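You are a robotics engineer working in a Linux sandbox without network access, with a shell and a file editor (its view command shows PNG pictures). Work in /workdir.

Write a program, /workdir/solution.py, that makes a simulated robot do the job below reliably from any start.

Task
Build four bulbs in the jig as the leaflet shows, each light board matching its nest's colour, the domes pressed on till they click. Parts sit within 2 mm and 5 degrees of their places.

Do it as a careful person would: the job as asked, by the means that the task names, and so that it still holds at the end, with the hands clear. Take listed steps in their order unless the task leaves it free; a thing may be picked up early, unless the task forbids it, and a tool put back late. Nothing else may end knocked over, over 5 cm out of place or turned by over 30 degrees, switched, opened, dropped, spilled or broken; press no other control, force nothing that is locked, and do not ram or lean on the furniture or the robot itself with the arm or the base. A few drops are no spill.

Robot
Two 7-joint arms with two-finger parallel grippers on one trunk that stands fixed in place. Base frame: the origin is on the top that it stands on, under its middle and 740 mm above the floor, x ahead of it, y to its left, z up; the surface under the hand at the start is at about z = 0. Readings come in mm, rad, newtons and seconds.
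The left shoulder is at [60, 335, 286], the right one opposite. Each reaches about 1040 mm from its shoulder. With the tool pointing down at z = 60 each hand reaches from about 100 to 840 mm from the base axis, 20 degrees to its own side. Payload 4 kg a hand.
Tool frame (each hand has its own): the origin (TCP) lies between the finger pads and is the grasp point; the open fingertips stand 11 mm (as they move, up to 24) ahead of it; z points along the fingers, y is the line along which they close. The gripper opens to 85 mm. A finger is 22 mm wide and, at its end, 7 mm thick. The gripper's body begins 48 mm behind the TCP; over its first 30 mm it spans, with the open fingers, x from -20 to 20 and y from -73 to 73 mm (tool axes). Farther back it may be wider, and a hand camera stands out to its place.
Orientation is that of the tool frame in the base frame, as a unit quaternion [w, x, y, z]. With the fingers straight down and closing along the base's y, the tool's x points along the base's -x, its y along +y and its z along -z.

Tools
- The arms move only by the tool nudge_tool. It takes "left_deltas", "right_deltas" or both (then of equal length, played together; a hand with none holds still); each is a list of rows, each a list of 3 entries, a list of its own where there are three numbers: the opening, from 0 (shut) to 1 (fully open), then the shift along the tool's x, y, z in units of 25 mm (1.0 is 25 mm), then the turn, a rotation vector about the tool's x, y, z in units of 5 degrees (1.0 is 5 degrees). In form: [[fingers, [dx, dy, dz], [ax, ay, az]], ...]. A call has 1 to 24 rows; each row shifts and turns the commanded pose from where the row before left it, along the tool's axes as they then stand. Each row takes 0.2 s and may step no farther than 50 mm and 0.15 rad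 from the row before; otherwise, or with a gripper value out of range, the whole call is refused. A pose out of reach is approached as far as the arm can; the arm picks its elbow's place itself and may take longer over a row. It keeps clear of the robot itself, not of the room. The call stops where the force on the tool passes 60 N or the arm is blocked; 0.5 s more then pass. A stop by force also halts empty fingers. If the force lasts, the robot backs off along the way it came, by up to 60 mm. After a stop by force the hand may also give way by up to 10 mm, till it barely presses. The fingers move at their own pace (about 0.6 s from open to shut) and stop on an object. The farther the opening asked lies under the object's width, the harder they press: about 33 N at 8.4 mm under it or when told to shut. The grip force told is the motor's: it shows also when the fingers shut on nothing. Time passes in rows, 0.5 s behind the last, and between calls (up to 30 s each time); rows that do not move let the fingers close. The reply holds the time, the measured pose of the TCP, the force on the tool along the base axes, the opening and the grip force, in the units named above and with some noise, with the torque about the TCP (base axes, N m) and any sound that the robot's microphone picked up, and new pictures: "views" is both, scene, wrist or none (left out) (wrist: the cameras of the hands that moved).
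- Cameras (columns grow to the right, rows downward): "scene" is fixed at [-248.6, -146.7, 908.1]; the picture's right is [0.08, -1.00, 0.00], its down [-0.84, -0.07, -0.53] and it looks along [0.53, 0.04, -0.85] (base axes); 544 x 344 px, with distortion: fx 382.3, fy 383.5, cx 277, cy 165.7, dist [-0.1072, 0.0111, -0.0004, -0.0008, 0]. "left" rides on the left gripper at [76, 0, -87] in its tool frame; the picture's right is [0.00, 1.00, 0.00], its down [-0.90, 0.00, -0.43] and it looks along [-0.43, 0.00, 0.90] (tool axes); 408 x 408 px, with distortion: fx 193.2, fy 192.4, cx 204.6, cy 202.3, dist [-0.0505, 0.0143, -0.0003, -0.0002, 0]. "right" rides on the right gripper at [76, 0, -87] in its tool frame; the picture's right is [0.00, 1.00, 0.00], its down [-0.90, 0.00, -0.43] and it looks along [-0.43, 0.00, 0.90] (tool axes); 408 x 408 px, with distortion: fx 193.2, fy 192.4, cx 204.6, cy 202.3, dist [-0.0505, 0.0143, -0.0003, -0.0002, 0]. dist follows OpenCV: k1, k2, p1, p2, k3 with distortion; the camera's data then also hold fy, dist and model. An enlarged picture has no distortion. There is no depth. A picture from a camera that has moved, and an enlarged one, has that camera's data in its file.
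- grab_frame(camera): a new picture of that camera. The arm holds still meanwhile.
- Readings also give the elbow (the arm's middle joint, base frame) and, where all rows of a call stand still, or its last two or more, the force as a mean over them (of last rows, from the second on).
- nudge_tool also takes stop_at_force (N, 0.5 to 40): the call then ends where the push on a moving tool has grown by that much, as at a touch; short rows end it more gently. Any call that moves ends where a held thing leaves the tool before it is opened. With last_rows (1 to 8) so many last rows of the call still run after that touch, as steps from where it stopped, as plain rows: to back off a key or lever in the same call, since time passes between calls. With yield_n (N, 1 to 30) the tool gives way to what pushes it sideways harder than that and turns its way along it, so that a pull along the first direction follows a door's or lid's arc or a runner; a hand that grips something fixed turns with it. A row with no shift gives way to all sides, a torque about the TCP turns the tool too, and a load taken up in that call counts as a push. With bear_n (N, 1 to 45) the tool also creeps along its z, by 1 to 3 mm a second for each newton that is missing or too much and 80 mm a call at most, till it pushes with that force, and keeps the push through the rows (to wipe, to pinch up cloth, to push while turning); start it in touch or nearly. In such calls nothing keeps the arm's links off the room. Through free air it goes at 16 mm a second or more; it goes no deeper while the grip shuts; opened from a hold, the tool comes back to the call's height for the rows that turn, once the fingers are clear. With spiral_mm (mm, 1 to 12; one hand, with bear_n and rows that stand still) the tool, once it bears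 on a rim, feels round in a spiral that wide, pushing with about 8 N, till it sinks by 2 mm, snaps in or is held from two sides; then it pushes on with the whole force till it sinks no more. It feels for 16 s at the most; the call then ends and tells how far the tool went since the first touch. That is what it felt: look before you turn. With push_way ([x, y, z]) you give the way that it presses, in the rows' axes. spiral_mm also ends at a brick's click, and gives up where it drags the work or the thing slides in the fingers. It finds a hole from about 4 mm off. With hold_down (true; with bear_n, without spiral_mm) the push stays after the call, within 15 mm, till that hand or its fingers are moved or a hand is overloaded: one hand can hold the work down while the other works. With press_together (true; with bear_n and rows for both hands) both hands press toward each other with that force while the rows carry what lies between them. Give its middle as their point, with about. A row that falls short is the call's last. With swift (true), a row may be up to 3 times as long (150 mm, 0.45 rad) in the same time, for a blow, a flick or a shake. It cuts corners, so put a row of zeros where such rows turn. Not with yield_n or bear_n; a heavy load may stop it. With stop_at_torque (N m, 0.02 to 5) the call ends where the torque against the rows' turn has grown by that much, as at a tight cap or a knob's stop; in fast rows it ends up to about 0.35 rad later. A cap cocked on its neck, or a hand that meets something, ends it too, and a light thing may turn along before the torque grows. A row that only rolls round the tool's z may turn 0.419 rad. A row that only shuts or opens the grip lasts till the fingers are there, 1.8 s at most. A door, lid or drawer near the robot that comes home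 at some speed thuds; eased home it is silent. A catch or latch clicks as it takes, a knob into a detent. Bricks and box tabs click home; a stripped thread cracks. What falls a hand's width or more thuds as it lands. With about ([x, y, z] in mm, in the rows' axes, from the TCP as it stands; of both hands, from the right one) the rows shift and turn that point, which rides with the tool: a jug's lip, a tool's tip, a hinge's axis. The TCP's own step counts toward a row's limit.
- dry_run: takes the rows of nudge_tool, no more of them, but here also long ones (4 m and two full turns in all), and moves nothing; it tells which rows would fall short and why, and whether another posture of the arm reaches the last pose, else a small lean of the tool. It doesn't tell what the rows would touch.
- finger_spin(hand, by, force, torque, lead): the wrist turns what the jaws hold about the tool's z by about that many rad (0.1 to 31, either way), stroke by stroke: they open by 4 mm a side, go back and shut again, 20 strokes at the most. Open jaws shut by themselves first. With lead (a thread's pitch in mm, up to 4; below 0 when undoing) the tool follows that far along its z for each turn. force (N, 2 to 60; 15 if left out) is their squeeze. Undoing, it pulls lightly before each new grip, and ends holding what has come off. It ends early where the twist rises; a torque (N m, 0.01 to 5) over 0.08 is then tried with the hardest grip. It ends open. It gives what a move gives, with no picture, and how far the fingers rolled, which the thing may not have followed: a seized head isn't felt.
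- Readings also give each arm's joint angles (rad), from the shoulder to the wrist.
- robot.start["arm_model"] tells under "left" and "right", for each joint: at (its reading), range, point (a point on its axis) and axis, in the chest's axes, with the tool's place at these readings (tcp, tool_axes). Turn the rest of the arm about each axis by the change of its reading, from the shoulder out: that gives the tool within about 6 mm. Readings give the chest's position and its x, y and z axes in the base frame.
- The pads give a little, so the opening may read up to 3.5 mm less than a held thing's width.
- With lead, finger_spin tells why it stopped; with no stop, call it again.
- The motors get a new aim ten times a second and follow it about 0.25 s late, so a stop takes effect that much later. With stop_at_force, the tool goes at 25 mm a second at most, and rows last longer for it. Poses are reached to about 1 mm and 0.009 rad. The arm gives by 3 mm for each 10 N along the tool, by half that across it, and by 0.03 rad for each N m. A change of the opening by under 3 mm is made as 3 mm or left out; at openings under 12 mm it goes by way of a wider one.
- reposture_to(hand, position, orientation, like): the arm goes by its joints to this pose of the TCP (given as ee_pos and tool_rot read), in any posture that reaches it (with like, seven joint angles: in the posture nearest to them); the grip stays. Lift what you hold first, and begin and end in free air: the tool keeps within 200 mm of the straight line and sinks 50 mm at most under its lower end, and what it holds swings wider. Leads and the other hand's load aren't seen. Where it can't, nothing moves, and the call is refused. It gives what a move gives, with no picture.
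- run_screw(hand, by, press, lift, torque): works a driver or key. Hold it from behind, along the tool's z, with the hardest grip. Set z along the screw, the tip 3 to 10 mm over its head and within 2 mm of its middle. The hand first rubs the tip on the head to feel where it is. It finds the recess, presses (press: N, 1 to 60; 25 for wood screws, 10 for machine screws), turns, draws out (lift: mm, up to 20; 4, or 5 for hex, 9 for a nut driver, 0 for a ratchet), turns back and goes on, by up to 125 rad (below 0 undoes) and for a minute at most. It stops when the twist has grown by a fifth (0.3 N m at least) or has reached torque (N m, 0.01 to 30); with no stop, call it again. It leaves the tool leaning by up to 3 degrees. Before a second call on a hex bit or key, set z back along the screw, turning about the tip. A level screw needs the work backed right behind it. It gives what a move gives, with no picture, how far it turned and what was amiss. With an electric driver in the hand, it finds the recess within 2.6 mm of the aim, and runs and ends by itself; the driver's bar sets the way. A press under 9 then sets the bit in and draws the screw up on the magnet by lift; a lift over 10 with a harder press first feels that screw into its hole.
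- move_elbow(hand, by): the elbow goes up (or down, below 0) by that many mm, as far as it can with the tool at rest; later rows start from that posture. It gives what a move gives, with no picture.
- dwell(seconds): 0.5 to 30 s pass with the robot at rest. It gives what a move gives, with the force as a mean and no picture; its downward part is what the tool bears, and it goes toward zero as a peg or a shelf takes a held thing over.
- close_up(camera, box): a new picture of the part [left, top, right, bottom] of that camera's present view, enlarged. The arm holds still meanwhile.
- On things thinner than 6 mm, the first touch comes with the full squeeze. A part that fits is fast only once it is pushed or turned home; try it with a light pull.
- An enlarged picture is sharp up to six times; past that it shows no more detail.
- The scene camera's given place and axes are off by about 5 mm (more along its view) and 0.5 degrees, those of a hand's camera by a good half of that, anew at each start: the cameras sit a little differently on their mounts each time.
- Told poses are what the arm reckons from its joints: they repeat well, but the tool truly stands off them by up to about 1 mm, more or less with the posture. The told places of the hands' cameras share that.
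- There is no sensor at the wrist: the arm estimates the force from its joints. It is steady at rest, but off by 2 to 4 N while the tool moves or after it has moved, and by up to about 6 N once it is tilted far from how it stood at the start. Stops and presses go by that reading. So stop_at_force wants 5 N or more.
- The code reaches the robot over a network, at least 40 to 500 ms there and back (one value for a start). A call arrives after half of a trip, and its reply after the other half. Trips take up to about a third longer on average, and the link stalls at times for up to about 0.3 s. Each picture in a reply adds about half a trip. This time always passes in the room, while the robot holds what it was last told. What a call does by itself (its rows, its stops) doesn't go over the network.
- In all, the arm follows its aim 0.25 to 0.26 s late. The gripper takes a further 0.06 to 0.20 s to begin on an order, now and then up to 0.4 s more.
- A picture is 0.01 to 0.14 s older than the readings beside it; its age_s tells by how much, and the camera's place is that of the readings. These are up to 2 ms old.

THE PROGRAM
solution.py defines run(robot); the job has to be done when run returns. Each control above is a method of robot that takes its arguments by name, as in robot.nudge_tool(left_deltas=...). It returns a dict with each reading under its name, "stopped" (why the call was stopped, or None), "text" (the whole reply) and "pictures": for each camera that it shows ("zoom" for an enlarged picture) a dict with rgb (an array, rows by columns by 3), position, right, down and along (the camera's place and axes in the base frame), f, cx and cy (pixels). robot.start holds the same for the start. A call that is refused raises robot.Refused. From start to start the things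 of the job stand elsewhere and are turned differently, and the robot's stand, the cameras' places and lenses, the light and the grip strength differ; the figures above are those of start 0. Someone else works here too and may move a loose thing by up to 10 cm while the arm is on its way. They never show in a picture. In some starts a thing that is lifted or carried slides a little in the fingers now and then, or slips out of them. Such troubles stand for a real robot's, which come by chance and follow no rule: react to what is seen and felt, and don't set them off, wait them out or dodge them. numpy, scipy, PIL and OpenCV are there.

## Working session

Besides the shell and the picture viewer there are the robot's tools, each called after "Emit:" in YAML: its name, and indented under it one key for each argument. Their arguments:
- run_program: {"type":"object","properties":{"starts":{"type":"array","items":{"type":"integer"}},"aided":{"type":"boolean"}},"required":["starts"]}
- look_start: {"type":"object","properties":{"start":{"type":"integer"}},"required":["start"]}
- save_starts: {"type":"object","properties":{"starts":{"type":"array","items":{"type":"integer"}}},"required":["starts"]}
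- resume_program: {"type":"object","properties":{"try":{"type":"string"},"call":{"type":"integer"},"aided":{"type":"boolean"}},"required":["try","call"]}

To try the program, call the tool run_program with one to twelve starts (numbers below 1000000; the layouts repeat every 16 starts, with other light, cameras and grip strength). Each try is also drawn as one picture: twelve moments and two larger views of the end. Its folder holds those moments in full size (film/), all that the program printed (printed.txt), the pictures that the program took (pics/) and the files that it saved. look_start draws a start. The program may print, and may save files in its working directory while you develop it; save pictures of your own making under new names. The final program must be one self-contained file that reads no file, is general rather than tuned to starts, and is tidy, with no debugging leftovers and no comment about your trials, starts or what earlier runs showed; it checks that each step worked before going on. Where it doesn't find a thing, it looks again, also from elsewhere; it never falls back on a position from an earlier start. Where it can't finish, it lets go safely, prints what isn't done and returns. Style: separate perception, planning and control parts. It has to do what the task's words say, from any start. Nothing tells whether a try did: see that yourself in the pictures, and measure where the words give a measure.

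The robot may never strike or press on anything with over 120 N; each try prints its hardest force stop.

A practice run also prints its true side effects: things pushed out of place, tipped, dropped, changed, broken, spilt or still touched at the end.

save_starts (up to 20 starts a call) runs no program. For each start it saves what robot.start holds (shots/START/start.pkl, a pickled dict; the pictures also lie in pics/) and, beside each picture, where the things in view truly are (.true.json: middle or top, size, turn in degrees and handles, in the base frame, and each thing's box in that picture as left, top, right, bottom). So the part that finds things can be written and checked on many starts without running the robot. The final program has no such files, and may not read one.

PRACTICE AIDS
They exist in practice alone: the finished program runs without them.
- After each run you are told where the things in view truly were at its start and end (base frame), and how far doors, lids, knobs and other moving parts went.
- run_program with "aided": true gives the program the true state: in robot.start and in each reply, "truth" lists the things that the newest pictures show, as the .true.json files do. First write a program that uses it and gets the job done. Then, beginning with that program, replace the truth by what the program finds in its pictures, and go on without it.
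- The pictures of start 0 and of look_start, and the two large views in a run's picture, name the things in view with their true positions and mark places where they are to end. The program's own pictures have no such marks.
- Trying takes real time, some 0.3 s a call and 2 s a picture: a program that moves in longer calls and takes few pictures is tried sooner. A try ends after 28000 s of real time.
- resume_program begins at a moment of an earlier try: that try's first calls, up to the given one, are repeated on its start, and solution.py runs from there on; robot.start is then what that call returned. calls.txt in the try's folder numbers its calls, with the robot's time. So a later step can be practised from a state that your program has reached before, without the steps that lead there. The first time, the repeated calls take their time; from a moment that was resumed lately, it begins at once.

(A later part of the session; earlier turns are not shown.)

```bash
cd /workdir; cat src/d_bench.py src/d_parts.py
```

```text
# ======================================================================================
# Perception: colours, and the things that stay on the bench
# ======================================================================================

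def chroma(view):
    """Warmth (red over blue), greenness and brightness of each pixel, on a log scale."""
    red, green, blue = np.moveaxis(np.log(cv2.GaussianBlur(view.rgb.astype(np.float32), (0, 0), 1.2) + 4), 2, 0)
    return red - blue, green - (red + blue) / 2, (red + green + blue) / 3


def table_tint(views):
    """The warmth of the table top, the commonest of the bluer colours, as this camera shows it."""
    warmth = np.concatenate([chroma(view)[0][::4, ::4].ravel() for view in views])
    counts, edges = np.histogram(warmth[warmth < np.percentile(warmth, 60)], bins=100, range=(-1.5, 0.5))
    return float(edges[np.convolve(counts, np.hanning(9), "same").argmax()] + 0.01)


def sort_colours(view, tint):
    """Gives a view its masks: for each class of colour, how far each pixel belongs to it, from 0 to 1."""
    def over(values, threshold, width):
        return np.clip((values - threshold) / width + 0.5, 0, 1)

    warmth, greenness, brightness = chroma(view)
    warmth = warmth - tint
    table = over(-np.abs(warmth - 0.02), -0.18, 0.08)
    sums = cv2.GaussianBlur(cv2.resize(np.dstack([table * brightness, table]), (32, 32), interpolation=cv2.INTER_AREA),
                            (0, 0), 3.0)
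    level = (sums[..., 0] + 1e-3 * np.median(brightness)) / (sums[..., 1] + 1e-3)
    brightness = brightness - cv2.resize(level, brightness.shape[::-1])
    slope = np.sqrt(view.tensor[..., 0] + view.tensor[..., 2])
    busy = over(cv2.GaussianBlur(slope, (0, 0), 1.5), 0.025 + 0.4 * view.grain, 0.015)
    table *= (1 - over(brightness, 0.4, 0.2)) * (1 - busy * over(brightness, 0.03, 0.1))
    grey = np.maximum(over(warmth, 0.2, 0.08), over(brightness, 0.55, 0.2) * over(warmth, 0.05, 0.1))
    grey *= over(-warmth, -0.85, 0.15)
    light = grey * over(brightness, -0.05, 0.3)
    view.brightness = brightness
    view.masks = {
        "table": table,
        "grey": grey,
        "light": light,
        "dark": grey * over(-brightness, 0.1, 0.2),
        "plain": light * over(-slope, -0.03 - 0.6 * view.grain, 0.02),
        "warm": over(warmth, 0.65, 0.3),
        "orange": over(warmth, 0.7, 0.3) * over(0.25 * (warmth + tint) - greenness, 0.0, 0.1),
        "blue": over(-warmth, -0.02, 0.15) * over(brightness, -0.25, 0.2) * (1 - table),
    }
    return view


def agreement(views, marks, places):
    """For each place (x, y, angle) of a thing: how well its marks (points, mask, sign) fit the views."""
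    c, s = np.cos(places[:, 2:]), np.sin(places[:, 2:])
    total = np.zeros(len(places))
    for points, mask, sign in marks:
        x, y, z = points.T
        world = np.stack([places[:, :1] + c * x - s * y, places[:, 1:2] + s * x + c * y, z + 0 * c], -1)
        votes, seen = 0, 0
        for view in views:
            pixels = view.project(world)
            inside = view.inside(pixels)
            votes, seen = votes + inside * (2 * view.lookup(view.masks[mask], pixels) - 1), seen + inside
        total += sign * (votes / np.maximum(seen, 1)).mean(1)
    return total / sum(abs(sign) for _, _, sign in marks)


def find_place(views, marks, places, step):
    """The best pose for a thing with these marks(margin), searched from coarse to fine; and its score."""
    rough = [(points[::1 + len(points) // 16], mask, sign) for points, mask, sign in marks(step / 2)]
    scores = np.concatenate([agreement(views, rough, batch) for batch in np.array_split(places, 20)])
    around = grid(*[(-1, 0, 1)] * 3) * [1, 1, 2 / np.ptp(rough[0][0][:, 0])]
    found = []
    for place in places[np.argsort(-scores)[:6]]:
        for size in step * 0.75 ** np.arange(2, 12):
            trials = place + size * around
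            scores = agreement(views, marks(max(4.0, size)), trials)
            place = trials[scores.argmax()]
        found.append((scores.max(), place))
    score, (x, y, angle) = max(found, key=lambda entry: entry[0])
    return standing(x, y, angle=angle), score


def border(low, high, margin, height=0.0):
    """Points round a rectangle, margin outside of it."""
    (left, near), (right, far) = np.subtract(low, margin), np.add(high, margin)
    corners = np.array([(left, near), (right, near), (right, far), (left, far)])
    points = np.vstack([np.linspace(a, b, 12, endpoint=False) for a, b in zip(corners, np.roll(corners, -1, 0))])
    return np.column_stack([points, np.full(len(points), height)])


def label_points(k):
    return border((-28, -10), (28, 10), -2.0, NEST_FLOOR) + [(k - 1.5) * NEST_PITCH, LABEL_OFFSET, 0]


def leaflet_marks(margin):
    length = np.hypot(*LEAFLET_TOP)
    lean = np.array([X, [0, *np.divide(LEAFLET_TOP, length)], 0 * UP])
    inner, outer = (border((-LEAFLET_WIDTH / 2, 0), (LEAFLET_WIDTH / 2, length), m) @ lean for m in (-margin, margin))
    return [(inner[inner[:, 2] < 150], "light", 1), (outer[outer[:, 2] < 150], "table", 1)]


def jig_marks(margin):
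    labels = np.vstack([label_points(k)[::3] for k in range(4)])
    rings = np.vstack([[(k - 1.5) * NEST_PITCH, 0, 32] + 17 * heading(a) for k in range(4) for a in range(6)])
    return [(border(*JIG_PLATE, -margin, NEST_FLOOR), "table", -1), (border(*JIG_PLATE, margin), "table", 1),
            (labels, "grey", -0.5), (rings, "light", -0.5)]


def tray_marks(margin):
    return [(border(*TRAY_PLATE, -margin, TRAY_FLOOR), "dark", 1), (border(*TRAY_PLATE, margin), "table", 1)]


def extend_table(bench, views):
    """Widens the table's outline by all of its top that the views show."""
    seen = [view.on_level(np.argwhere(cv2.erode(view.masks["table"], np.ones((9, 9)))[::4, ::4] > 0.9)[:, ::-1] * 4, 0)
            for view in views]
    seen = np.vstack([bench.top] + [points[np.linalg.norm(points, axis=1) < 1100, :2] for points in seen])
    if len(seen):
        bench.top = cv2.convexHull(seen.astype(np.float32), clockwise=False)[:, 0]


def find_wall(hull, leaflet):
    """The table's back edge: the longest side of its outline behind the leaflet."""
    sides = [standing(*a, angle=np.arctan2(*(a - b)[::-1])) for a, b in zip(hull, np.roll(hull, -1, 0))]
    lengths = np.linalg.norm(hull - np.roll(hull, -1, 0), axis=1)
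    behind = [(length, side) for length, side in zip(lengths, sides)
              if angle_between(side.rot[:, 1], leaflet.rot[:, 1]) < 0.6 and side.local(leaflet.pos)[1] < -100]
    if behind:
        return max(behind, key=lambda entry: entry[0])[1]
    return leaflet.shifted(LEAFLET_DEPTH * leaflet.rot[:, 1])


def find_bench(views, bench):
    """Leaflet, wall, jig and tray, as far as the views show them."""
    def places(step, span, turns):
        spots = grid(np.arange(-100, 950, step), np.arange(-700, 450, step), np.arange(turns) * span / turns)
        points = spots * [1, 1, 0]
        shown = [v.inside(v.project(points)) * (1 - v.lookup(v.masks["table"], v.project(points))) for v in views]
        return spots[np.max(shown, 0) > 0.5]

    extend_table(bench, views)
    leaflet, score = find_place(views, leaflet_marks, places(40, 2 * np.pi, 24), 40)
    if score > 0.4:
        bench.leaflet, bench.wall = leaflet, find_wall(bench.top, leaflet)
    jig, score = find_place(views, jig_marks, places(24, 2 * np.pi, 36), 24)
    if score > 0.4:
        bench.jig = jig
    tray, score = find_place(views, tray_marks, places(30, np.pi / 2, 6), 30)
    if score > 0.3:
        bench.tray = tray


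def label_colour(views, jig, k):
    """The colour of the label at nest k, or None."""
    votes = {"orange": 0.0, "blue": 0.0}
    for view, colour in itertools.product(views, votes):
        pixels = view.project(jig.apply(label_points(k)))
        votes[colour] += (view.lookup(view.masks[colour], pixels) * view.inside(pixels)).sum()
    best, other = sorted(votes, key=votes.get, reverse=True)
    return best if votes[best] > 10 + 3 * votes[other] else None


# ======================================================================================
# Perception: loose parts
# ======================================================================================

RESTING = {kind: resting_poses(kind) for kind in RESTING_TILTS}
RIMS = {kind: rim_points(kind, 16) for kind in RESTING_TILTS}
PAINTS = {"housing": ("light", 0.65), "dome": ("plain", 0.7), "sink": ("grey", 0.95), "driver": ("warm", 0.3),
          "orange": ("orange", 0.7), "blue": ("blue", 0.4)}
LIKELY = 0.22


def silhouette(view, part):
    return cv2.convexHull(view.project(part.pose.apply(RIMS[part.kind])).astype(np.float32))[:, 0]


def probes(view, part):
    """Pixels inside a part's silhouette, pixels round it, and the share of it that is in the picture."""
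    hull = silhouette(view, part)
    lengths = np.concatenate([[0], np.cumsum(np.linalg.norm(hull - np.roll(hull, -1, 0), axis=1))])
    ring = np.stack([np.interp(np.linspace(0, lengths[-1], 32, endpoint=False), lengths[:-1], column,
                               period=lengths[-1]) for column in hull.T], 1)
    shown, centre = view.inside(ring), ring.mean(0)
    spokes = ring[shown] - centre
    inner = np.vstack([centre + share * spokes for share in (0.4, 0.65, 0.85)])
    return inner, centre + spokes + unit(spokes) * (4 + 2.5 * view.scale_at(part.middle)), shown.mean()


def hollowness(view, part):
    """How much darker the middle of a part's top is than its rim; much for a housing, little for a dome."""
    ring = np.array([heading(a) for a in np.arange(24) * np.pi / 12])
    top = SHAPES[part.kind].height * (0.92 if part.kind == "housing" else 0.55) * UP
    rim, middle = (np.median(view.lookup(view.brightness, view.project(part.pose.apply(r * ring + top))))
                   for r in (21.5, 11))
    return rim - middle


def likeness(view, part):
    """How much the view shows this part where it is said to be: by edges, colour and surroundings."""
    inner, outer, shown = probes(view, part)
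    outline = outline_in(view, SHAPES[part.kind], part.pose, view.cover, max(2.0, 2 / view.scale_at(part.middle)))
    if shown < 0.6 or len(outline.points) < 8:
        return 0.0
    mask, enough = PAINTS[part.colour or part.kind]
    paint = min(1.0, view.lookup(view.masks[mask], inner).mean() / enough)
    if part.kind in ("housing", "dome") and part.tilt < 0.1:
        paint *= np.clip(0.75 + (hollowness(view, part) - 0.15) * (3 if part.kind == "housing" else -3), 0.2, 1)
    solid = 1 - view.lookup(view.masks["bare"], inner).mean()
    apart = min(1.0, view.lookup(view.masks["ground"], outer).mean() / 0.85)
    edges = edge_scores(view, outline, np.zeros((1, 2)))[0]
    return float(edges * paint * solid * apart * shown * (0.55 if part.tilt > 2.5 else 1.0))


def shows_gone(view, part):
    """Whether the view shows the bare table or tray where the part should be."""
    if view.camera.local(part.middle)[2] < 50:
        return False
    inner, _, shown = probes(view, part)
    return shown > 0.5 and view.lookup(view.masks["bare"], inner).mean() > 0.65


def mark_backdrop(view, bench):
    """Adds masks of where the view shows the known things, and of what a part may be seen against."""
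    size = view.rgb.shape[1::-1]
    across, down = ((np.arange(n // 4) + 0.5) * 4 - 0.5 for n in size)
    pixels = grid(across, down)
    levels = [z for z in (5, 20, 40, 60, 85, 110, 140, 170, 205, 240, 290, 350) if z < view.camera.pos[2] - 20]
    points = np.stack([view.on_level(pixels, z) for z in levels])
    tall = (bench.to_tall(points) < 3).any(0) | (np.linalg.norm(points[0] - view.camera.pos, axis=1) > 750)
    if view.cover:
        tall |= view.cover(points[0])
    jig = (bench.to_jig(points[:2]) < 3).any(0)
    for part in bench.built:
        jig |= (part.distance(points[:6]) < 4).any(0)
    tray = (bench.to_tray(points[:2]) < 3).any(0)
    tall, jig, tray = (cv2.resize(m.reshape(len(down), -1).astype(np.float32), size) for m in (tall, jig, tray))
    masks = view.masks
    masks["open"] = (1 - tall) * (1 - jig)
    masks["bare"] = np.maximum(masks["table"], masks["open"] * tray * masks["grey"] * (view.brightness < 0))
    masks["ground"] = np.maximum.reduce([masks["table"], 0.7 * tall, 0.9 * jig, tray * (1 - masks["light"] / 2)])


def blob_middles(view, mask, least):
    """Pixels in the middle of the mask's patches that are at least so many mm in radius."""
    depth = cv2.distanceTransform(np.pad(mask > 0.5, 1).astype(np.uint8), cv2.DIST_L2, 5)[1:-1, 1:-1]
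    peaks = np.argwhere((depth >= cv2.dilate(depth, np.ones((9, 9)))) & (depth > 1.5))
    middles = []
    for pixel in peaks[np.argsort(-depth[tuple(peaks.T)])][:, ::-1]:
        scale = view.scale_at(view.on_level(pixel, 20))
        if depth[tuple(pixel[::-1])] > least * scale and all(np.linalg.norm(pixel - m) > 16 * scale for m in middles):
            middles.append(pixel)
    return middles[:25]


def guesses(view):
    """Pixels that may show a part, each with the kinds and colours that it may be."""
    masks = view.masks
    warm = cv2.dilate(masks["warm"], np.ones((3, 3)))
    blue = cv2.morphologyEx(masks["blue"], cv2.MORPH_CLOSE, np.ones((7, 7)))
    for mask, least, sorts in (
            (masks["grey"] * (1 - masks["bare"]), 7, [("housing", None), ("dome", None), ("sink", None)]),
            (warm, 2, [("driver", None), ("board", "orange")]), (blue, 2, [("board", "blue")])):
        for pixel in blob_middles(view, mask * masks["open"], least):
            yield pixel, sorts


def best_part_at(view, bench, pixel, kind, colour):
    """The resting pose of this kind of part that fits best round a pixel."""
    shape, trials = SHAPES[kind], []
    for rest in RESTING[kind]:
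        rest = rest.shifted(bench.floor_at(view.on_level(pixel, shape.height / 2)) * UP)
        middle = Part(kind, rest).middle
        pose = rest.shifted(view.on_level(pixel, middle[2]) - middle)
        part = Part(kind, slide_to_edges(view, shape, pose, np.array([X, Y]), 16.0, view.cover)[0], colour)
        part.score = likeness(view, part)
        trials.append(part)
    trials = [part for part in sorted(trials, key=lambda part: -part.score)[:3] if part.score > LIKELY / 2]
    for part in trials:
        part.pose = fit_shape(view, shape, part.pose, (X, Y), [UP] if part.lying else [], hidden=view.cover).pose
        part.score = likeness(view, part)
    return max(trials, key=lambda part: part.score, default=None)


def overlap(view, part, other):
    """The share of the smaller of two parts' silhouettes that the larger one covers."""
    a, b = silhouette(view, part), silhouette(view, other)
    return cv2.intersectConvexConvex(a, b)[0] / min(cv2.contourArea(a), cv2.contourArea(b))


def parts_in(view, bench):
    """The loose parts that one view shows."""
    mark_backdrop(view, bench)
    found = [best_part_at(view, bench, pixel, *sort) for pixel, sorts in guesses(view) for sort in sorts]
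    parts = []
    for part in sorted(filter(None, found), key=lambda part: -part.score):
        if part.score > LIKELY and all(overlap(view, part, other) < 0.5 for other in parts + bench.built):
            parts.append(part)
    return parts


def clash(part, other):
    """Whether two sightings can't both be true."""
    return min(part.distance(other.middle), other.distance(part.middle)) < 6


def take_stock(bench, views):
    """Brings the list of loose parts up to date with new views."""
    seen = sorted((part for view in views for part in parts_in(view, bench)), key=lambda part: -part.score)
    parts = []
    for part in seen + bench.parts:
        if not any(clash(part, other) for other in parts) and not any(shows_gone(view, part) for view in views):
            parts.append(part)
    bench.parts = sorted(parts, key=lambda part: -part.score)
```

```bash
cd /workdir; cat src/e_close.py src/f_kin.py
```

```text
# ======================================================================================
# Perception: close looks with a hand's camera
# ======================================================================================

def hand_cover(view, tool, opening, held=None):
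    """A test of which points the fingers, and a held part, hide from the hand's camera."""
    half, tip = opening / 2, fingertip_reach(opening)

    def hidden(points):
        sight = points[:, None] + (view.camera.pos - points)[:, None] * np.linspace(0, 0.7, 60)[:, None]
        x, y, z = np.moveaxis(tool.local(sight), -1, 0)
        beside = np.abs(y) - half
        covered = (np.abs(x) < FINGER_HALF_WIDTH + 1) & (z < tip + 1) & (beside > -0.7) & (beside < 9 + (tip - z) / 4)
        covered |= (np.abs(x) < 22) & (z < tip - 42)
        if held:
            for aside in (-1.2, 1.2):
                covered |= SHAPES[held.kind].contains(held.pose.local(sight + aside * tool.rot[:, 0]))
                covered |= SHAPES[held.kind].contains(held.pose.local(sight + aside * tool.rot[:, 1]))
        return covered.any(1)

    return hidden


def nest_row(x, y, angle):
    return [standing(*(np.array([x, y, 0]) + (k - 1.5) * NEST_PITCH * heading(angle))[:2], NEST_FLOOR)
            for k in range(4)]


def calibrate(views, nests):
    """Finds how the camera sits on its mount, and where the nests are, from views from several sides.

    Returns the camera's correction, the nests' poses and the typical miss in mm.
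    """
    along = nests[-1].pos - nests[0].pos
    guess = np.array([0, 0, 0, 0, 0, 0, *(nests[0].pos + along / 2)[:2], np.arctan2(along[1], along[0])])

    def correction(values):
        return Pose(values[:3], turn(values[3:6]))

    def misses(values):
        row, parts = nest_row(*values[6:]), []
        for view in views:
            view.camera = view.told @ correction(values)
        for view, k, local, found in sightings:
            miss = ((view.project(row[k].apply(local)) - found.pixels) * found.normals).sum(1)
            parts.append(miss / view.scale_at(row[k].pos))
        return np.concatenate(parts)

    def cost(values):
        return np.concatenate([misses(values) / 2.0, values[:3] / 2.5, values[3:6] / 0.005])

    for reach in (7.0, 2.0):
        sightings = []
        for view, (k, nest) in itertools.product(views, enumerate(nest_row(*guess[6:]))):
            view.camera = view.told @ correction(guess)
            if view.inside(view.project(nest.apply(SHAPES["nest"].height * UP)), margin=15):
                fit = fit_shape(view, SHAPES["nest"], nest, (X, Y), reach=reach, hidden=view.cover)
                if fit.support > 0.35:
                    sightings.append((view, k, fit.pose.local(fit.found.points), fit.found))
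        if len({id(view) for view, *_ in sightings}) < 2 or len(sightings) < 4:
            return None, nests, np.inf
        guess = least_squares(cost, guess, loss="soft_l1", f_scale=0.5, x_scale="jac").x
    return correction(guess), nest_row(*guess[6:]), float(np.sqrt(np.mean(misses(guess) ** 2)))


def sighting_of(known, parts):
    """The newest sighting of a part that was known, unless it has moved or fallen over."""
    return next((part for part in parts if part is not known and (part.kind, part.colour) == (known.kind, known.colour)
                 and flat_distance(part.middle, known.middle) < 20
                 and angle_between(part.pose.axis, known.pose.axis) < 0.6), None)


def moved_with(pose, before, after):
    """A pose that keeps its place on a part, when that is found to lie a little differently."""
    rot = turn_onto(before.pose.axis, after.pose.axis)
    return Pose(after.middle + rot @ (pose.pos - before.middle), rot @ pose.rot)


def fit_held(view, part, tool):
    """The pose of a part between the fingers."""
    shape = SHAPES[part.kind]
    flat = fit_shape(view, shape, part.pose, (X, Y), reach=3, hidden=view.cover)
    free = fit_shape(view, shape, flat.pose, tool.rot.T, [tool.rot[:, 1]], hidden=view.cover)
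    note("  held", *[f"{tool.rot.T @ (f.pose.pos - part.pose.pos)} tilt {np.degrees(tool.rot.T @ np.cross(part.pose.axis, f.pose.axis))[1]:.1f} sup {f.support:.2f};" for f in (flat, free)])
    return free.pose if part.kind == "housing" and angle_between(part.pose.axis, tool.axis) < 3.1 else flat.pose


def fit_seat(view, nest, hidden):
    """The pose of the nest's housing, or of the empty nest."""
    kind = "housing" if nest.holds else "nest"
    pose = nest.holds[kind].pose if nest.holds else nest.pose
    fit = fit_shape(view, SHAPES[kind], pose, (X, Y), reach=3, hidden=hidden)
    note("  seat", fit.pose.pos - pose.pos, f"sup {fit.support:.2f} n {len(fit.found.points) if fit.found else 0}")
    return fit.pose if fit.support > 0.35 else pose


def check_seated(view, nest, kind):
    part, shape = nest.holds[kind], SHAPES[kind]
    flat = fit_shape(view, shape, part.pose, (X, Y), reach=3, hidden=view.cover)
    free = fit_shape(view, shape, flat.pose, (X, Y, UP), (X, Y), hidden=view.cover)
    note("  placed", *[f"{f.pose.pos - nest.pose.pos - HANDLING[kind].seat * UP} tilt {np.degrees(f.pose.axis[:2])} sup {f.support:.2f};" for f in (flat, free)])
    if flat.support > 0.4:
        part.pose = flat.pose


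# ======================================================================================
# Planning: kinematics and clearances
# ======================================================================================

WRIST_TO_TCP = 310.0


class Kinematics:
    """One arm's joints, for many postures at a time."""

    def __init__(self, model, chest):
        self.axes = unit(np.array(model["axis"], float))
        self.points = np.array(model["point"], float) + chest
        self.at = np.array(model["at"], float)
        self.limits = np.array(model["range"], float)
        self.tool = Pose(np.array(model["tcp"], float) + chest, np.array(model["tool_axes"], float).T)
        self.skews = [np.cross(np.eye(3), axis) for axis in self.axes]
        self.sense = np.sign(self.axes[0, 2])

    def forward(self, joints):
        """TCP places, tool axes, and a point and the direction of each joint's axis."""
        joints = np.atleast_2d(joints)
        rot, shift = np.tile(np.eye(3), (len(joints), 1, 1)), np.zeros((len(joints), 3))
        points, axes = np.empty((2, len(joints), 7, 3))
        for i, (skew, point) in enumerate(zip(self.skews, self.points)):
            points[:, i], axes[:, i] = rot @ point + shift, rot @ self.axes[i]
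            angle = (joints[:, i] - self.at[i])[:, None, None]
            rot = rot @ (np.eye(3) + np.sin(angle) * skew + (1 - np.cos(angle)) * (skew @ skew))
            shift = points[:, i] - rot @ point
        return rot @ self.tool.pos + shift, rot @ self.tool.rot, points, axes

    def pose(self, joints):
        pos, rot, _, _ = self.forward(joints)
        return Pose(pos[0], Rotation.from_matrix(rot[0]).as_matrix())

    def step(self, joints, pos, rot, free=np.ones(7)):
        """The least joint motion toward the tool poses, as the arm itself makes it; and the miss."""
        now, axes_now, points, axes = self.forward(joints)
        jacobian = np.concatenate([np.cross(axes, now[:, None] - points) / 1000, axes], 2) * free[:, None]
        twist = Rotation.from_matrix(rot @ axes_now.transpose(0, 2, 1)).as_rotvec()
        error = np.concatenate([(pos - now) / 1000, twist], 1)
        square = jacobian.transpose(0, 2, 1) @ jacobian + 1e-5 * np.eye(6)
        change = (jacobian @ np.linalg.solve(square, error[..., None]))[..., 0]
        change /= np.maximum(1, np.abs(change).max(1, keepdims=True) / 0.4)
        return joints + change, np.linalg.norm(error, axis=1)

    def solve(self, pos, rot, swivel):
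        """Elbow-up postures that reach the poses with the third joint at swivel, and whose each one is."""
        reach = pos - WRIST_TO_TCP * rot[:, :, 2] - self.points[0]
        joints = np.tile([0, 0.5, 0, 1.7, 0, 0.94, 0], (len(pos), 1))
        joints[:, 0] = self.sense * np.arctan2(reach[:, 1], reach[:, 0])
        seed = self.forward(joints)[1]
        joints[:, 6] = self.sense * (np.arctan2(rot[:, 1, 1], rot[:, 0, 1])
                                     - np.arctan2(seed[:, 1, 1], seed[:, 0, 1]))
        for i in range(15):
            joints[:, 2] = swivel * min(1, i / 7)
            joints, miss = self.step(joints, pos, rot, np.array([1, 1, 0, 1, 1, 1, 1.0]))
        flipped = joints * [1, 1, 1, 1, 1, -1, 1] + [0, 0, 0, 0, np.pi, 0, np.pi]
        joints, index = wrap(np.vstack([joints, flipped])), np.tile(np.arange(len(pos)), 2)
        fine = (miss[index] < 1e-3) & self.allows(joints) & (np.abs(joints[:, 4]) < 2.3)
        return joints[fine], index[fine]

    def follow(self, joints, start, end, rot):
        """The postures after straight tool moves, and which of them stay within the joints' ranges."""
        fine = np.ones(len(joints), bool)
        for share in (0.2, 0.4, 0.6, 0.8, 1, 1, 1):
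            joints, miss = self.step(joints, start + share * (end - start), rot)
            fine &= self.allows(joints)
        return joints, fine & (miss < 1e-3)

    def allows(self, joints):
        margin = np.array([0.1, 0.1, 0.1, 0.05, 0.1, 0.08, 0.12])
        within = (joints > self.limits[:, 0] + margin) & (joints < self.limits[:, 1] - margin)
        return within.all(1) & (joints[:, 3] > 0.35) & (np.abs(joints[:, 5]) > 0.2)

    def links(self, joints):
        """Spheres (x, y, z, radius) round the upper arm and the forearm."""
        points = self.forward(joints)[2]
        shoulder, elbow, wrist = points[:, 1], points[:, 3], points[:, 5]
        chain = [(shoulder + s * (elbow - shoulder), r) for s, r in zip(np.linspace(0, 1, 8), UPPER_ARM_RADII)]
        chain += [(elbow + s * (wrist - elbow), 52) for s in np.linspace(0, 1, 7)[1:]]
        return np.stack([np.column_stack([p, np.full(len(p), r)]) for p, r in chain], 1)

    def spheres(self, joints):
        """Spheres round the whole arm in one posture."""
        hand = np.vstack([HAND_SPHERES, (0, -30, -20, 40), (0, 30, -20, 40)])
        return np.vstack([self.links(joints)[0], place_spheres(hand, *self.forward(joints)[:2])[0]])


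UPPER_ARM_RADII = (62, 58, 52, 50, 50, 52, 58, 60)


def finger_spheres(opening):
    """Points and spheres (x, y, z, radius) that outline the fingers, in the tool frame."""
    half, tip = opening / 2, fingertip_reach(opening)
    finger = [(x, half + y, tip - back, 0) for x in (-11, 0, 11)
              for y, back in ((0, 0), (7, 0), (0, 12), (8, 12), (0, 24), (10, 24))]
    knuckle = np.array([half + 18, tip - 50])
    hinge = np.array([55, -66 - opening / 5])
    for x in (-6, 6):
        finger += [(x, half + 9, tip - 35, 9), (x, *knuckle, 13), (x, *(knuckle + hinge) / 2, 14), (x, *hinge, 16)]
    finger = np.array(finger, float)
    return np.vstack([finger, finger * [1, -1, 1, 1]])


HAND_SPHERES = np.array(
    [(0, y, -69, 22) for y in (-22, 0, 22)] + [(0, 0, -112, 41), (0, 0, -148, 42)]
    + [(0, 0, z, 47) for z in (-185, -225, -265)] + [(81, 0, -94, 23), (52, 0, -110, 12), (-46, 0, -97, 25)]
    + [(58, y, -150, 21) for y in (-28, 0, 28)], float)


def part_spheres(part):
    """Points round a part's rims, as spheres without a radius."""
    points = part.pose.apply(rim_points(part.kind, 8))
    return np.column_stack([points, np.zeros(len(points))])


def place_spheres(spheres, pos, rot):
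    centres = np.einsum("nij,sj->nsi", rot, spheres[:, :3]) + pos[:, None]
    return np.concatenate([centres, np.broadcast_to(spheres[:, 3:], centres.shape[:2] + (1,))], 2)


def gap_between(spheres, others):
    """For each posture, the least gap between two sets of spheres."""
    apart = np.linalg.norm(spheres[..., None, :3] - others[..., None, :, :3], axis=-1)
    return (apart - spheres[..., None, 3] - others[..., None, :, 3]).min((-1, -2))


class Room:
    """The room round one arm, as a share of the margins wanted: 0 is a touch, 1 is enough."""
    HAND_MARGIN, LINK_MARGIN = 20.0, 50.0

    def __init__(self, bench, kinematics, other_arm, opening, spare=(), floor=None, load=None):
        """Without a floor the fingers may come close to things, as they have to in a grasp."""
        self.bench, self.kinematics, self.other_arm, self.floor = bench, kinematics, other_arm, floor
        self.things = [part for part in bench.parts + bench.built if part not in spare]
        self.fingers = finger_spheres(opening)
        if load:
            self.fingers = np.vstack([self.fingers, part_spheres(load)])

    def gap(self, spheres, floor):
        points = spheres[..., :3]
        gaps = np.minimum(self.bench.to_tall(points), points[..., 2] - floor)
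        low = points[..., 2] - spheres[..., 3] < 140
        if low.any():
            near = points[low]
            things = [part.distance(near) for part in self.things
                      if to_box(part.middle, near.min(0), near.max(0)) < 110]
            gaps[low] = np.minimum.reduce([gaps[low], self.bench.to_jig(near), self.bench.to_tray(near)] + things)
        return (gaps - spheres[..., 3]).min(-1)

    def for_hand(self, pos, rot):
        fingers, hand = place_spheres(self.fingers, pos, rot), place_spheres(HAND_SPHERES, pos, rot)
        if self.floor is None:
            return np.minimum(self.gap(fingers, -np.inf) / 8, self.gap(hand, 0.0) / self.HAND_MARGIN)
        return np.minimum(self.gap(fingers, self.floor), self.gap(hand, self.floor)) / self.HAND_MARGIN

    def for_links(self, joints):
        links = self.kinematics.links(joints)
        hand = place_spheres(HAND_SPHERES, *self.kinematics.forward(joints)[:2])
        return np.minimum.reduce([
            self.gap(links[:, 3:], self.floor or 0.0), gap_between(hand, links[:, :6]) + 25,
            gap_between(np.hstack([links[:, 3:], hand]), self.other_arm) - 15]) / self.LINK_MARGIN

    def for_arm(self, joints):
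        return np.minimum(self.for_links(joints), self.for_hand(*self.kinematics.forward(joints)[:2]))
```

```bash
cd /workdir; cat src/g_plan.py
```

```text
# ======================================================================================
# Planning: grips, stations, paths and carries
# ======================================================================================

@dataclass(frozen=True)
class Handling:
    """How a kind of part is held, and where it goes. Heights of seats count from the nest's floor."""
    width: float        # across the part where it is pinched
    pinch: float        # height of the pinch on the part
    inset: float        # how far in from the fingertips the pinch should lie
    aside: float        # how far off the pads' middle it may lie
    room: float         # how far under the pinch the fingers may reach
    pitch: float        # how far the hand may lean, in degrees
    seat: float         # height of the part's base once it is in place
    rim: float          # height of the rim that it has to pass
    clear: float        # height that the fingers have to stay above


HANDLING = {
    "housing": Handling(width=52, pinch=55, inset=9, aside=0, room=20, pitch=48, seat=0, rim=22, clear=24),
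    "driver": Handling(width=20, pinch=27.5, inset=4, aside=6, room=20, pitch=48, seat=14, rim=62, clear=63.5),
    "sink": Handling(width=40, pinch=11.5, inset=4.5, aside=6, room=7, pitch=36, seat=56, rim=62, clear=63),
    "board": Handling(width=14, pinch=10.5, inset=5.5, aside=6, room=6.5, pitch=36, seat=67.3, rim=70, clear=71.3),
    "dome": Handling(width=55, pinch=15.5, inset=9, aside=3, room=12, pitch=36, seat=58, rim=62, clear=56),
}
YAWS = np.arange(24) * np.pi / 12
SWIVELS = np.array([0.0, -0.7, 0.7, -1.4, 1.4])
LEAST_ROOM, RELEASE_GAP = 0.35, 10.0
CLUTTER_HEIGHT, HOVER_GAP = 62.0, 32.0
SNAP_TRAVEL = 2.0


def stack(poses):
    return np.array([pose.pos for pose in poses]), np.array([pose.rot for pose in poses])


def grips(part, floor):
    """The ways to pinch a part: for each pitch to its axis, the tool poses that do it."""
    way, found = HANDLING[part.kind], {}
    pinch = part.pose.apply(way.pinch * UP)
    room = pinch[2] - floor - 2 if part.lying else way.room
    steepest = 96 if part.lying else way.pitch
    for pitch, yaw in itertools.product(range(-steepest, steepest + 1, 12), YAWS):
        rot = part.pose.rot @ tool_axes(yaw, np.radians(pitch))
        dx, dy, dz = -rot[2]
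        if abs(dy) > 0.3 or dz < 0.5:
            continue
        aside = min(way.aside, 18 * abs(dx))
        corner = (FINGER_HALF_WIDTH - aside) * abs(dx) + (way.width / 2 + 14) * abs(dy)
        inset = min(way.inset, (room - corner) / dz)
        if inset > 3:
            pad = np.array([np.sign(dx) * aside, 0, fingertip_reach(way.width) - inset])
            found.setdefault(pitch, []).append(Pose(pinch - rot @ pad, rot))
    return dict(sorted(found.items(), key=lambda entry: abs(entry[0])))


def drop_needed(load, tool, clear):
    """How far a tool pose has to be raised, so that the fingers round the load stay above clear."""
    return max(0.0, clear - tool.apply(finger_spheres(HANDLING[load.kind].width)[:, :3])[:, 2].min())


def set_downs(load, spot, tilt=0.0):
    """Tool poses that set the load (a part in the tool frame) on a spot, at this tilt."""
    tools, held_at = [], np.arctan2(-load.pose.axis[0], -load.pose.axis[2])
    for pitch in {held_at - tilt, held_at + tilt}:
        rot = tool_axes(0, pitch)
        if np.cos(pitch) > 0.15:
            foot = np.append((rot @ load.middle)[:2], (part_spheres(load)[:, :3] @ rot[2]).min())
            tools += [standing(*spot, yaw) @ Pose(-foot, rot) for yaw in YAWS]
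    return tools


@dataclass
class Station:
    """A tool pose, the pose above it that it is approached from, and the arm's posture there."""
    tool: Pose
    hover: Pose
    joints: np.ndarray
    cost: float


@dataclass
class Carry:
    """A plan to take a part to a nest or, without one, to a free spot on the table."""
    arm: "Arm"
    part: Part
    nest: Nest
    opening: float
    pick: Station
    cost: float


def lean_cost(lean):
    return 3 * lean ** 2 + np.abs(lean)


def travel_cost(start, end):
    return 0.12 * np.abs(end - start).max(-1) + 0.1 * np.abs(end - start)[..., :6].max(-1)


class Planner:
    def __init__(self, bench, arms):
        self.bench, self.arms = bench, arms
        self.barred = []

    def room(self, arm, opening, parked=True, **options):
        other = next(a for a in self.arms if a is not arm)
        spheres = other.kinematics.spheres(other.rest if parked else other.joints)
        return Room(self.bench, arm.kinematics, spheres, opening, **options)

    def hover_height(self, point):
        """How high fingers and load have to be over a point before the arm swings."""
        tops = [part.pose.pos[2] + SHAPES[part.kind].height for part in self.bench.built
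                if flat_distance(part.pose.pos, point) < 200]
        return max(tops + [CLUTTER_HEIGHT]) + HOVER_GAP

    def stations(self, arm, room, tools, lift):
        """The stations, cheapest first, at which the arm can come down by lift to one of the tool poses."""
        pos, rot = stack(tools)
        slack = np.min([room.for_hand(pos + share * lift * UP, rot) for share in (0, 0.15, 0.35, 0.65, 1)], 0)
        index = np.repeat(np.flatnonzero(slack > LEAST_ROOM), len(SWIVELS))
        if not len(index):
            return []
        high, reached = arm.kinematics.solve(pos[index] + lift * UP, rot[index], np.resize(SWIVELS, len(index)))
        free = np.ones(len(high), bool)
        for barred_arm, joints in self.barred:
            free &= (barred_arm is not arm) | (np.abs(high - joints)[:, :6].max(1) > 0.3)
        index, high = index[reached[free]], high[free]
        if not len(index):
            return []
        low, followed = arm.kinematics.follow(high, pos[index] + lift * UP, pos[index], rot[index])
        slack = np.min([slack[index], room.for_links(high), room.for_links(low)], 0)
        lean = np.arccos(np.clip(-rot[index, 2, 2], -1, 1))
        cost = 8 * np.maximum(1.2 - slack, 0) ** 2 + lean_cost(lean) + 0.25 * high[:, 2] ** 2
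        return [Station(tools[index[i]], tools[index[i]].shifted(lift * UP), high[i], cost[i])
                for i in np.argsort(cost) if followed[i] and slack[i] > LEAST_ROOM]

    def picks(self, arm, part, tools, opening):
        lift = self.hover_height(part.middle) - part_spheres(part)[:, 2].min()
        return self.stations(arm, self.room(arm, opening, spare=[part]), tools, lift)

    def places(self, arm, load, nest, spare=()):
        """Stations that set the load into a nest or, without one, on a free spot of the table."""
        way = HANDLING[load.kind]
        if nest:
            spots, tilts, clear = [nest.pose.pos + way.seat * UP], [0], nest.pose.pos[2] + way.clear
            spare = [*spare, *nest.holds.values()]
        else:
            spots, tilts, clear = self.free_spots(spare), np.radians(RESTING_TILTS[load.kind]), 1.5
        room, found = self.room(arm, way.width + RELEASE_GAP, spare=spare), []
        for (rank, spot), tilt in itertools.product(enumerate(spots), tilts):
            if tools := set_downs(load, spot, tilt):
                drop = drop_needed(load, tools[0], clear)
                tools = [tool.shifted(drop * UP) for tool in tools]
                for station in self.stations(arm, room, tools, self.hover_height(spot) - spot[2] - drop):
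                    station.cost += (0.05 if nest else 1.0) * drop + 0.2 * rank + 2 * tilt
                    found.append(station)
        return sorted(found, key=lambda station: station.cost)

    def free_spots(self, spare):
        """The roomiest spots on the table that both arms reach well."""
        spots = grid(np.arange(0, 700, 20), np.arange(-500, 400, 20), [0])
        gaps = [self.bench.to_tall(spots + 60 * UP) - 70, self.bench.to_jig(spots), self.bench.to_tray(spots),
                self.bench.from_edge(spots) - 50]
        gaps += [part.distance(spots + 10 * UP) for part in self.bench.parts if part not in spare]
        for arm, farthest in zip(self.arms, (650, 750)):
            reach = np.linalg.norm(spots[:, :2] - arm.kinematics.points[0, :2], axis=1)
            gaps += [reach - 200, farthest - reach]
        gaps, found = np.min(gaps, 0), []
        while len(found) < 3 and gaps.max() > 40:
            found.append(spots[gaps.argmax()])
            gaps[np.linalg.norm(spots - found[-1], axis=1) < 80] = 0
        return found

    def carries(self, part, nests):
        """The cheapest carry of a part to each of these nests (None is the table) that it can be taken to."""
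        best = {}
        for (pitch, tools), gap, arm in itertools.product(
                grips(part, self.bench.floor_at(part.middle)).items(), (14, 8), self.arms):
            extra = 0.15 * (14 - gap) + 0.4 * (arm is not self.arms[0])
            least = extra + lean_cost(np.radians(pitch)) * (0 if part.lying else 2)
            open_to_better = [nest for nest in nests if nest not in best or best[nest].cost > least + 0.3]
            opening = HANDLING[part.kind].width + gap
            picks = self.picks(arm, part, tools, opening)[:20] if open_to_better else []
            for nest in open_to_better if picks else []:
                load = Part(part.kind, picks[0].tool.inverse() @ part.pose)
                for pick, place in itertools.product(picks, self.places(arm, load, nest, [part])[:20]):
                    cost = extra + pick.cost + place.cost
                    cost += travel_cost(arm.joints, pick.joints) + travel_cost(pick.joints, place.joints)
                    if nest not in best or cost < best[nest].cost:
                        best[nest] = Carry(arm, part, nest, opening, pick, cost)
        return sorted(best.values(), key=lambda carry: carry.cost)

    def best_place(self, arm, nest):
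        return nearest(arm, self.places(arm, arm.load, nest))

    def best_aside(self, arm, nests):
        """Where to put the load down on the table, so that it can best be taken on to one of the nests."""
        options = []
        for station in self.places(arm, arm.load, None):
            if len(options) < 10 and all(differ(station.tool, other.tool, 20, 0.7) for other in options):
                part = Part(arm.load.kind, station.tool @ arm.load.pose)
                station.cost += min([carry.cost for carry in self.carries(part, nests[:1])], default=20)
                options.append(station)
        return nearest(arm, options)

    def presses(self, arm, nest, top):
        """Stations at which the shut fingertips stand on a point over a nest."""
        tools = [Pose(top + fingertip_reach(0) * UP, tool_axes(yaw)) for yaw in YAWS]
        room = self.room(arm, 0, spare=nest.holds.values())
        return self.stations(arm, room, tools, self.hover_height(top) - top[2])

    def viewpoints(self, arm, point, distance):
        """Stations from which the hand's camera has a clear sight of a point, from so far."""
        seen_at = arm.mount.apply(distance * unit(np.array([0, -0.2, 1])))
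        tools = []
        for yaw, pitch in itertools.product(YAWS, (0, -0.35, 0.35, -0.7, 0.7)):
            tool = Pose(point - tool_axes(yaw, pitch) @ seen_at, tool_axes(yaw, pitch))
            sight = np.linspace(tool.apply(arm.mount.pos), point, 25)
            if (self.bench.to_tall(sight) > np.linspace(20, 0, 25)).all():
                tools.append(tool)
        return self.stations(arm, self.room(arm, FULL_OPENING, floor=CLUTTER_HEIGHT), tools, 0.0) if tools else []

    def parking(self, arm):
        """A posture high above the other arm's work, pointing along the wall."""
        along = self.bench.wall.rot[:, 0]
        along = along * np.sign(along @ self.bench.jig.pos)
        return np.array([arm.kinematics.sense * np.arctan2(along[1], along[0]), 0, 0, 0.45, 0, 0.6, 0])

    def path(self, arm, goal, floor=CLUTTER_HEIGHT):
        """Postures that lead the arm, with its load, to the goal in straight joint moves."""
        room = self.room(arm, arm.opening, parked=False, floor=floor, load=arm.load)
        nodes = np.vstack([arm.joints, goal, self.detours(arm, goal)])
        slack = room.for_arm(nodes)
        for steepness in (1.0, 0.2):
            def wanted(joints):
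                rising = [slack[k] - 0.1 + steepness * np.abs(joints - nodes[k])[:, :6].max(1) for k in (0, 1)]
                return np.minimum(0.9, np.minimum(*rising))

            usable = slack >= wanted(nodes)
            lengths = (travel_cost(nodes[:, None], nodes) + 0.1) * usable * usable[:, None]
            checked = set()
            while route := shortest_route(lengths):
                unchecked = [edge for edge in zip(route, route[1:]) if edge not in checked]
                if not unchecked:
                    return [joints for a, b in zip(route, route[1:]) for joints in pieces(nodes[a], nodes[b], 0.9, 6)]
                a, b = unchecked[0]
                between = pieces(nodes[a], nodes[b], 0.04, 7)
                checked.add((a, b))
                if (room.for_arm(between) < wanted(between)).any():
                    lengths[a, b] = lengths[b, a] = 0
        raise Setback(f"no clear path for the {arm.side} arm")

    def detours(self, arm, goal):
        """Postures to go by: raised, shifted aside and tucked up."""
        shifts = np.array([z * UP for z in (40, 110, 220)] + [90 * heading(a) + 50 * UP for a in YAWS[::3]])
        bases = np.repeat([arm.joints, goal, (arm.joints + goal) / 2], len(shifts), 0)
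        pos, rot = arm.kinematics.forward(bases)[:2]
        joints, fine = arm.kinematics.follow(bases, pos, pos + np.tile(shifts, (3, 1)), rot)
        tucked = [[base[0], *arm.rest[1:6], roll] for base in (arm.joints, goal, arm.rest)
                  for roll in (arm.joints[6], goal[6])]
        return np.vstack([joints[fine], tucked])


def nearest(arm, stations):
    """The station that is cheapest from where the arm is now."""
    if not stations:
        raise Setback(f"the {arm.side} arm has no room there")
    return min(stations, key=lambda station: station.cost + travel_cost(arm.joints, station.joints))


def pieces(start, end, longest, counted):
    """Evenly spaced postures up to end, no more than longest apart in the first counted joints."""
    count = 1 + int(np.abs(end - start)[:counted].max() / longest)
    return np.linspace(start, end, count + 1)[1:]


def shortest_route(lengths):
    """The nodes from the first to the second of a graph, or none; a length of 0 is no edge."""
    before = dijkstra(lengths, indices=0, return_predecessors=True)[1]
    route = [1]
    while route[0] > 0:
        route.insert(0, int(before[route[0]]))
    return route if route[0] == 0 else []
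```

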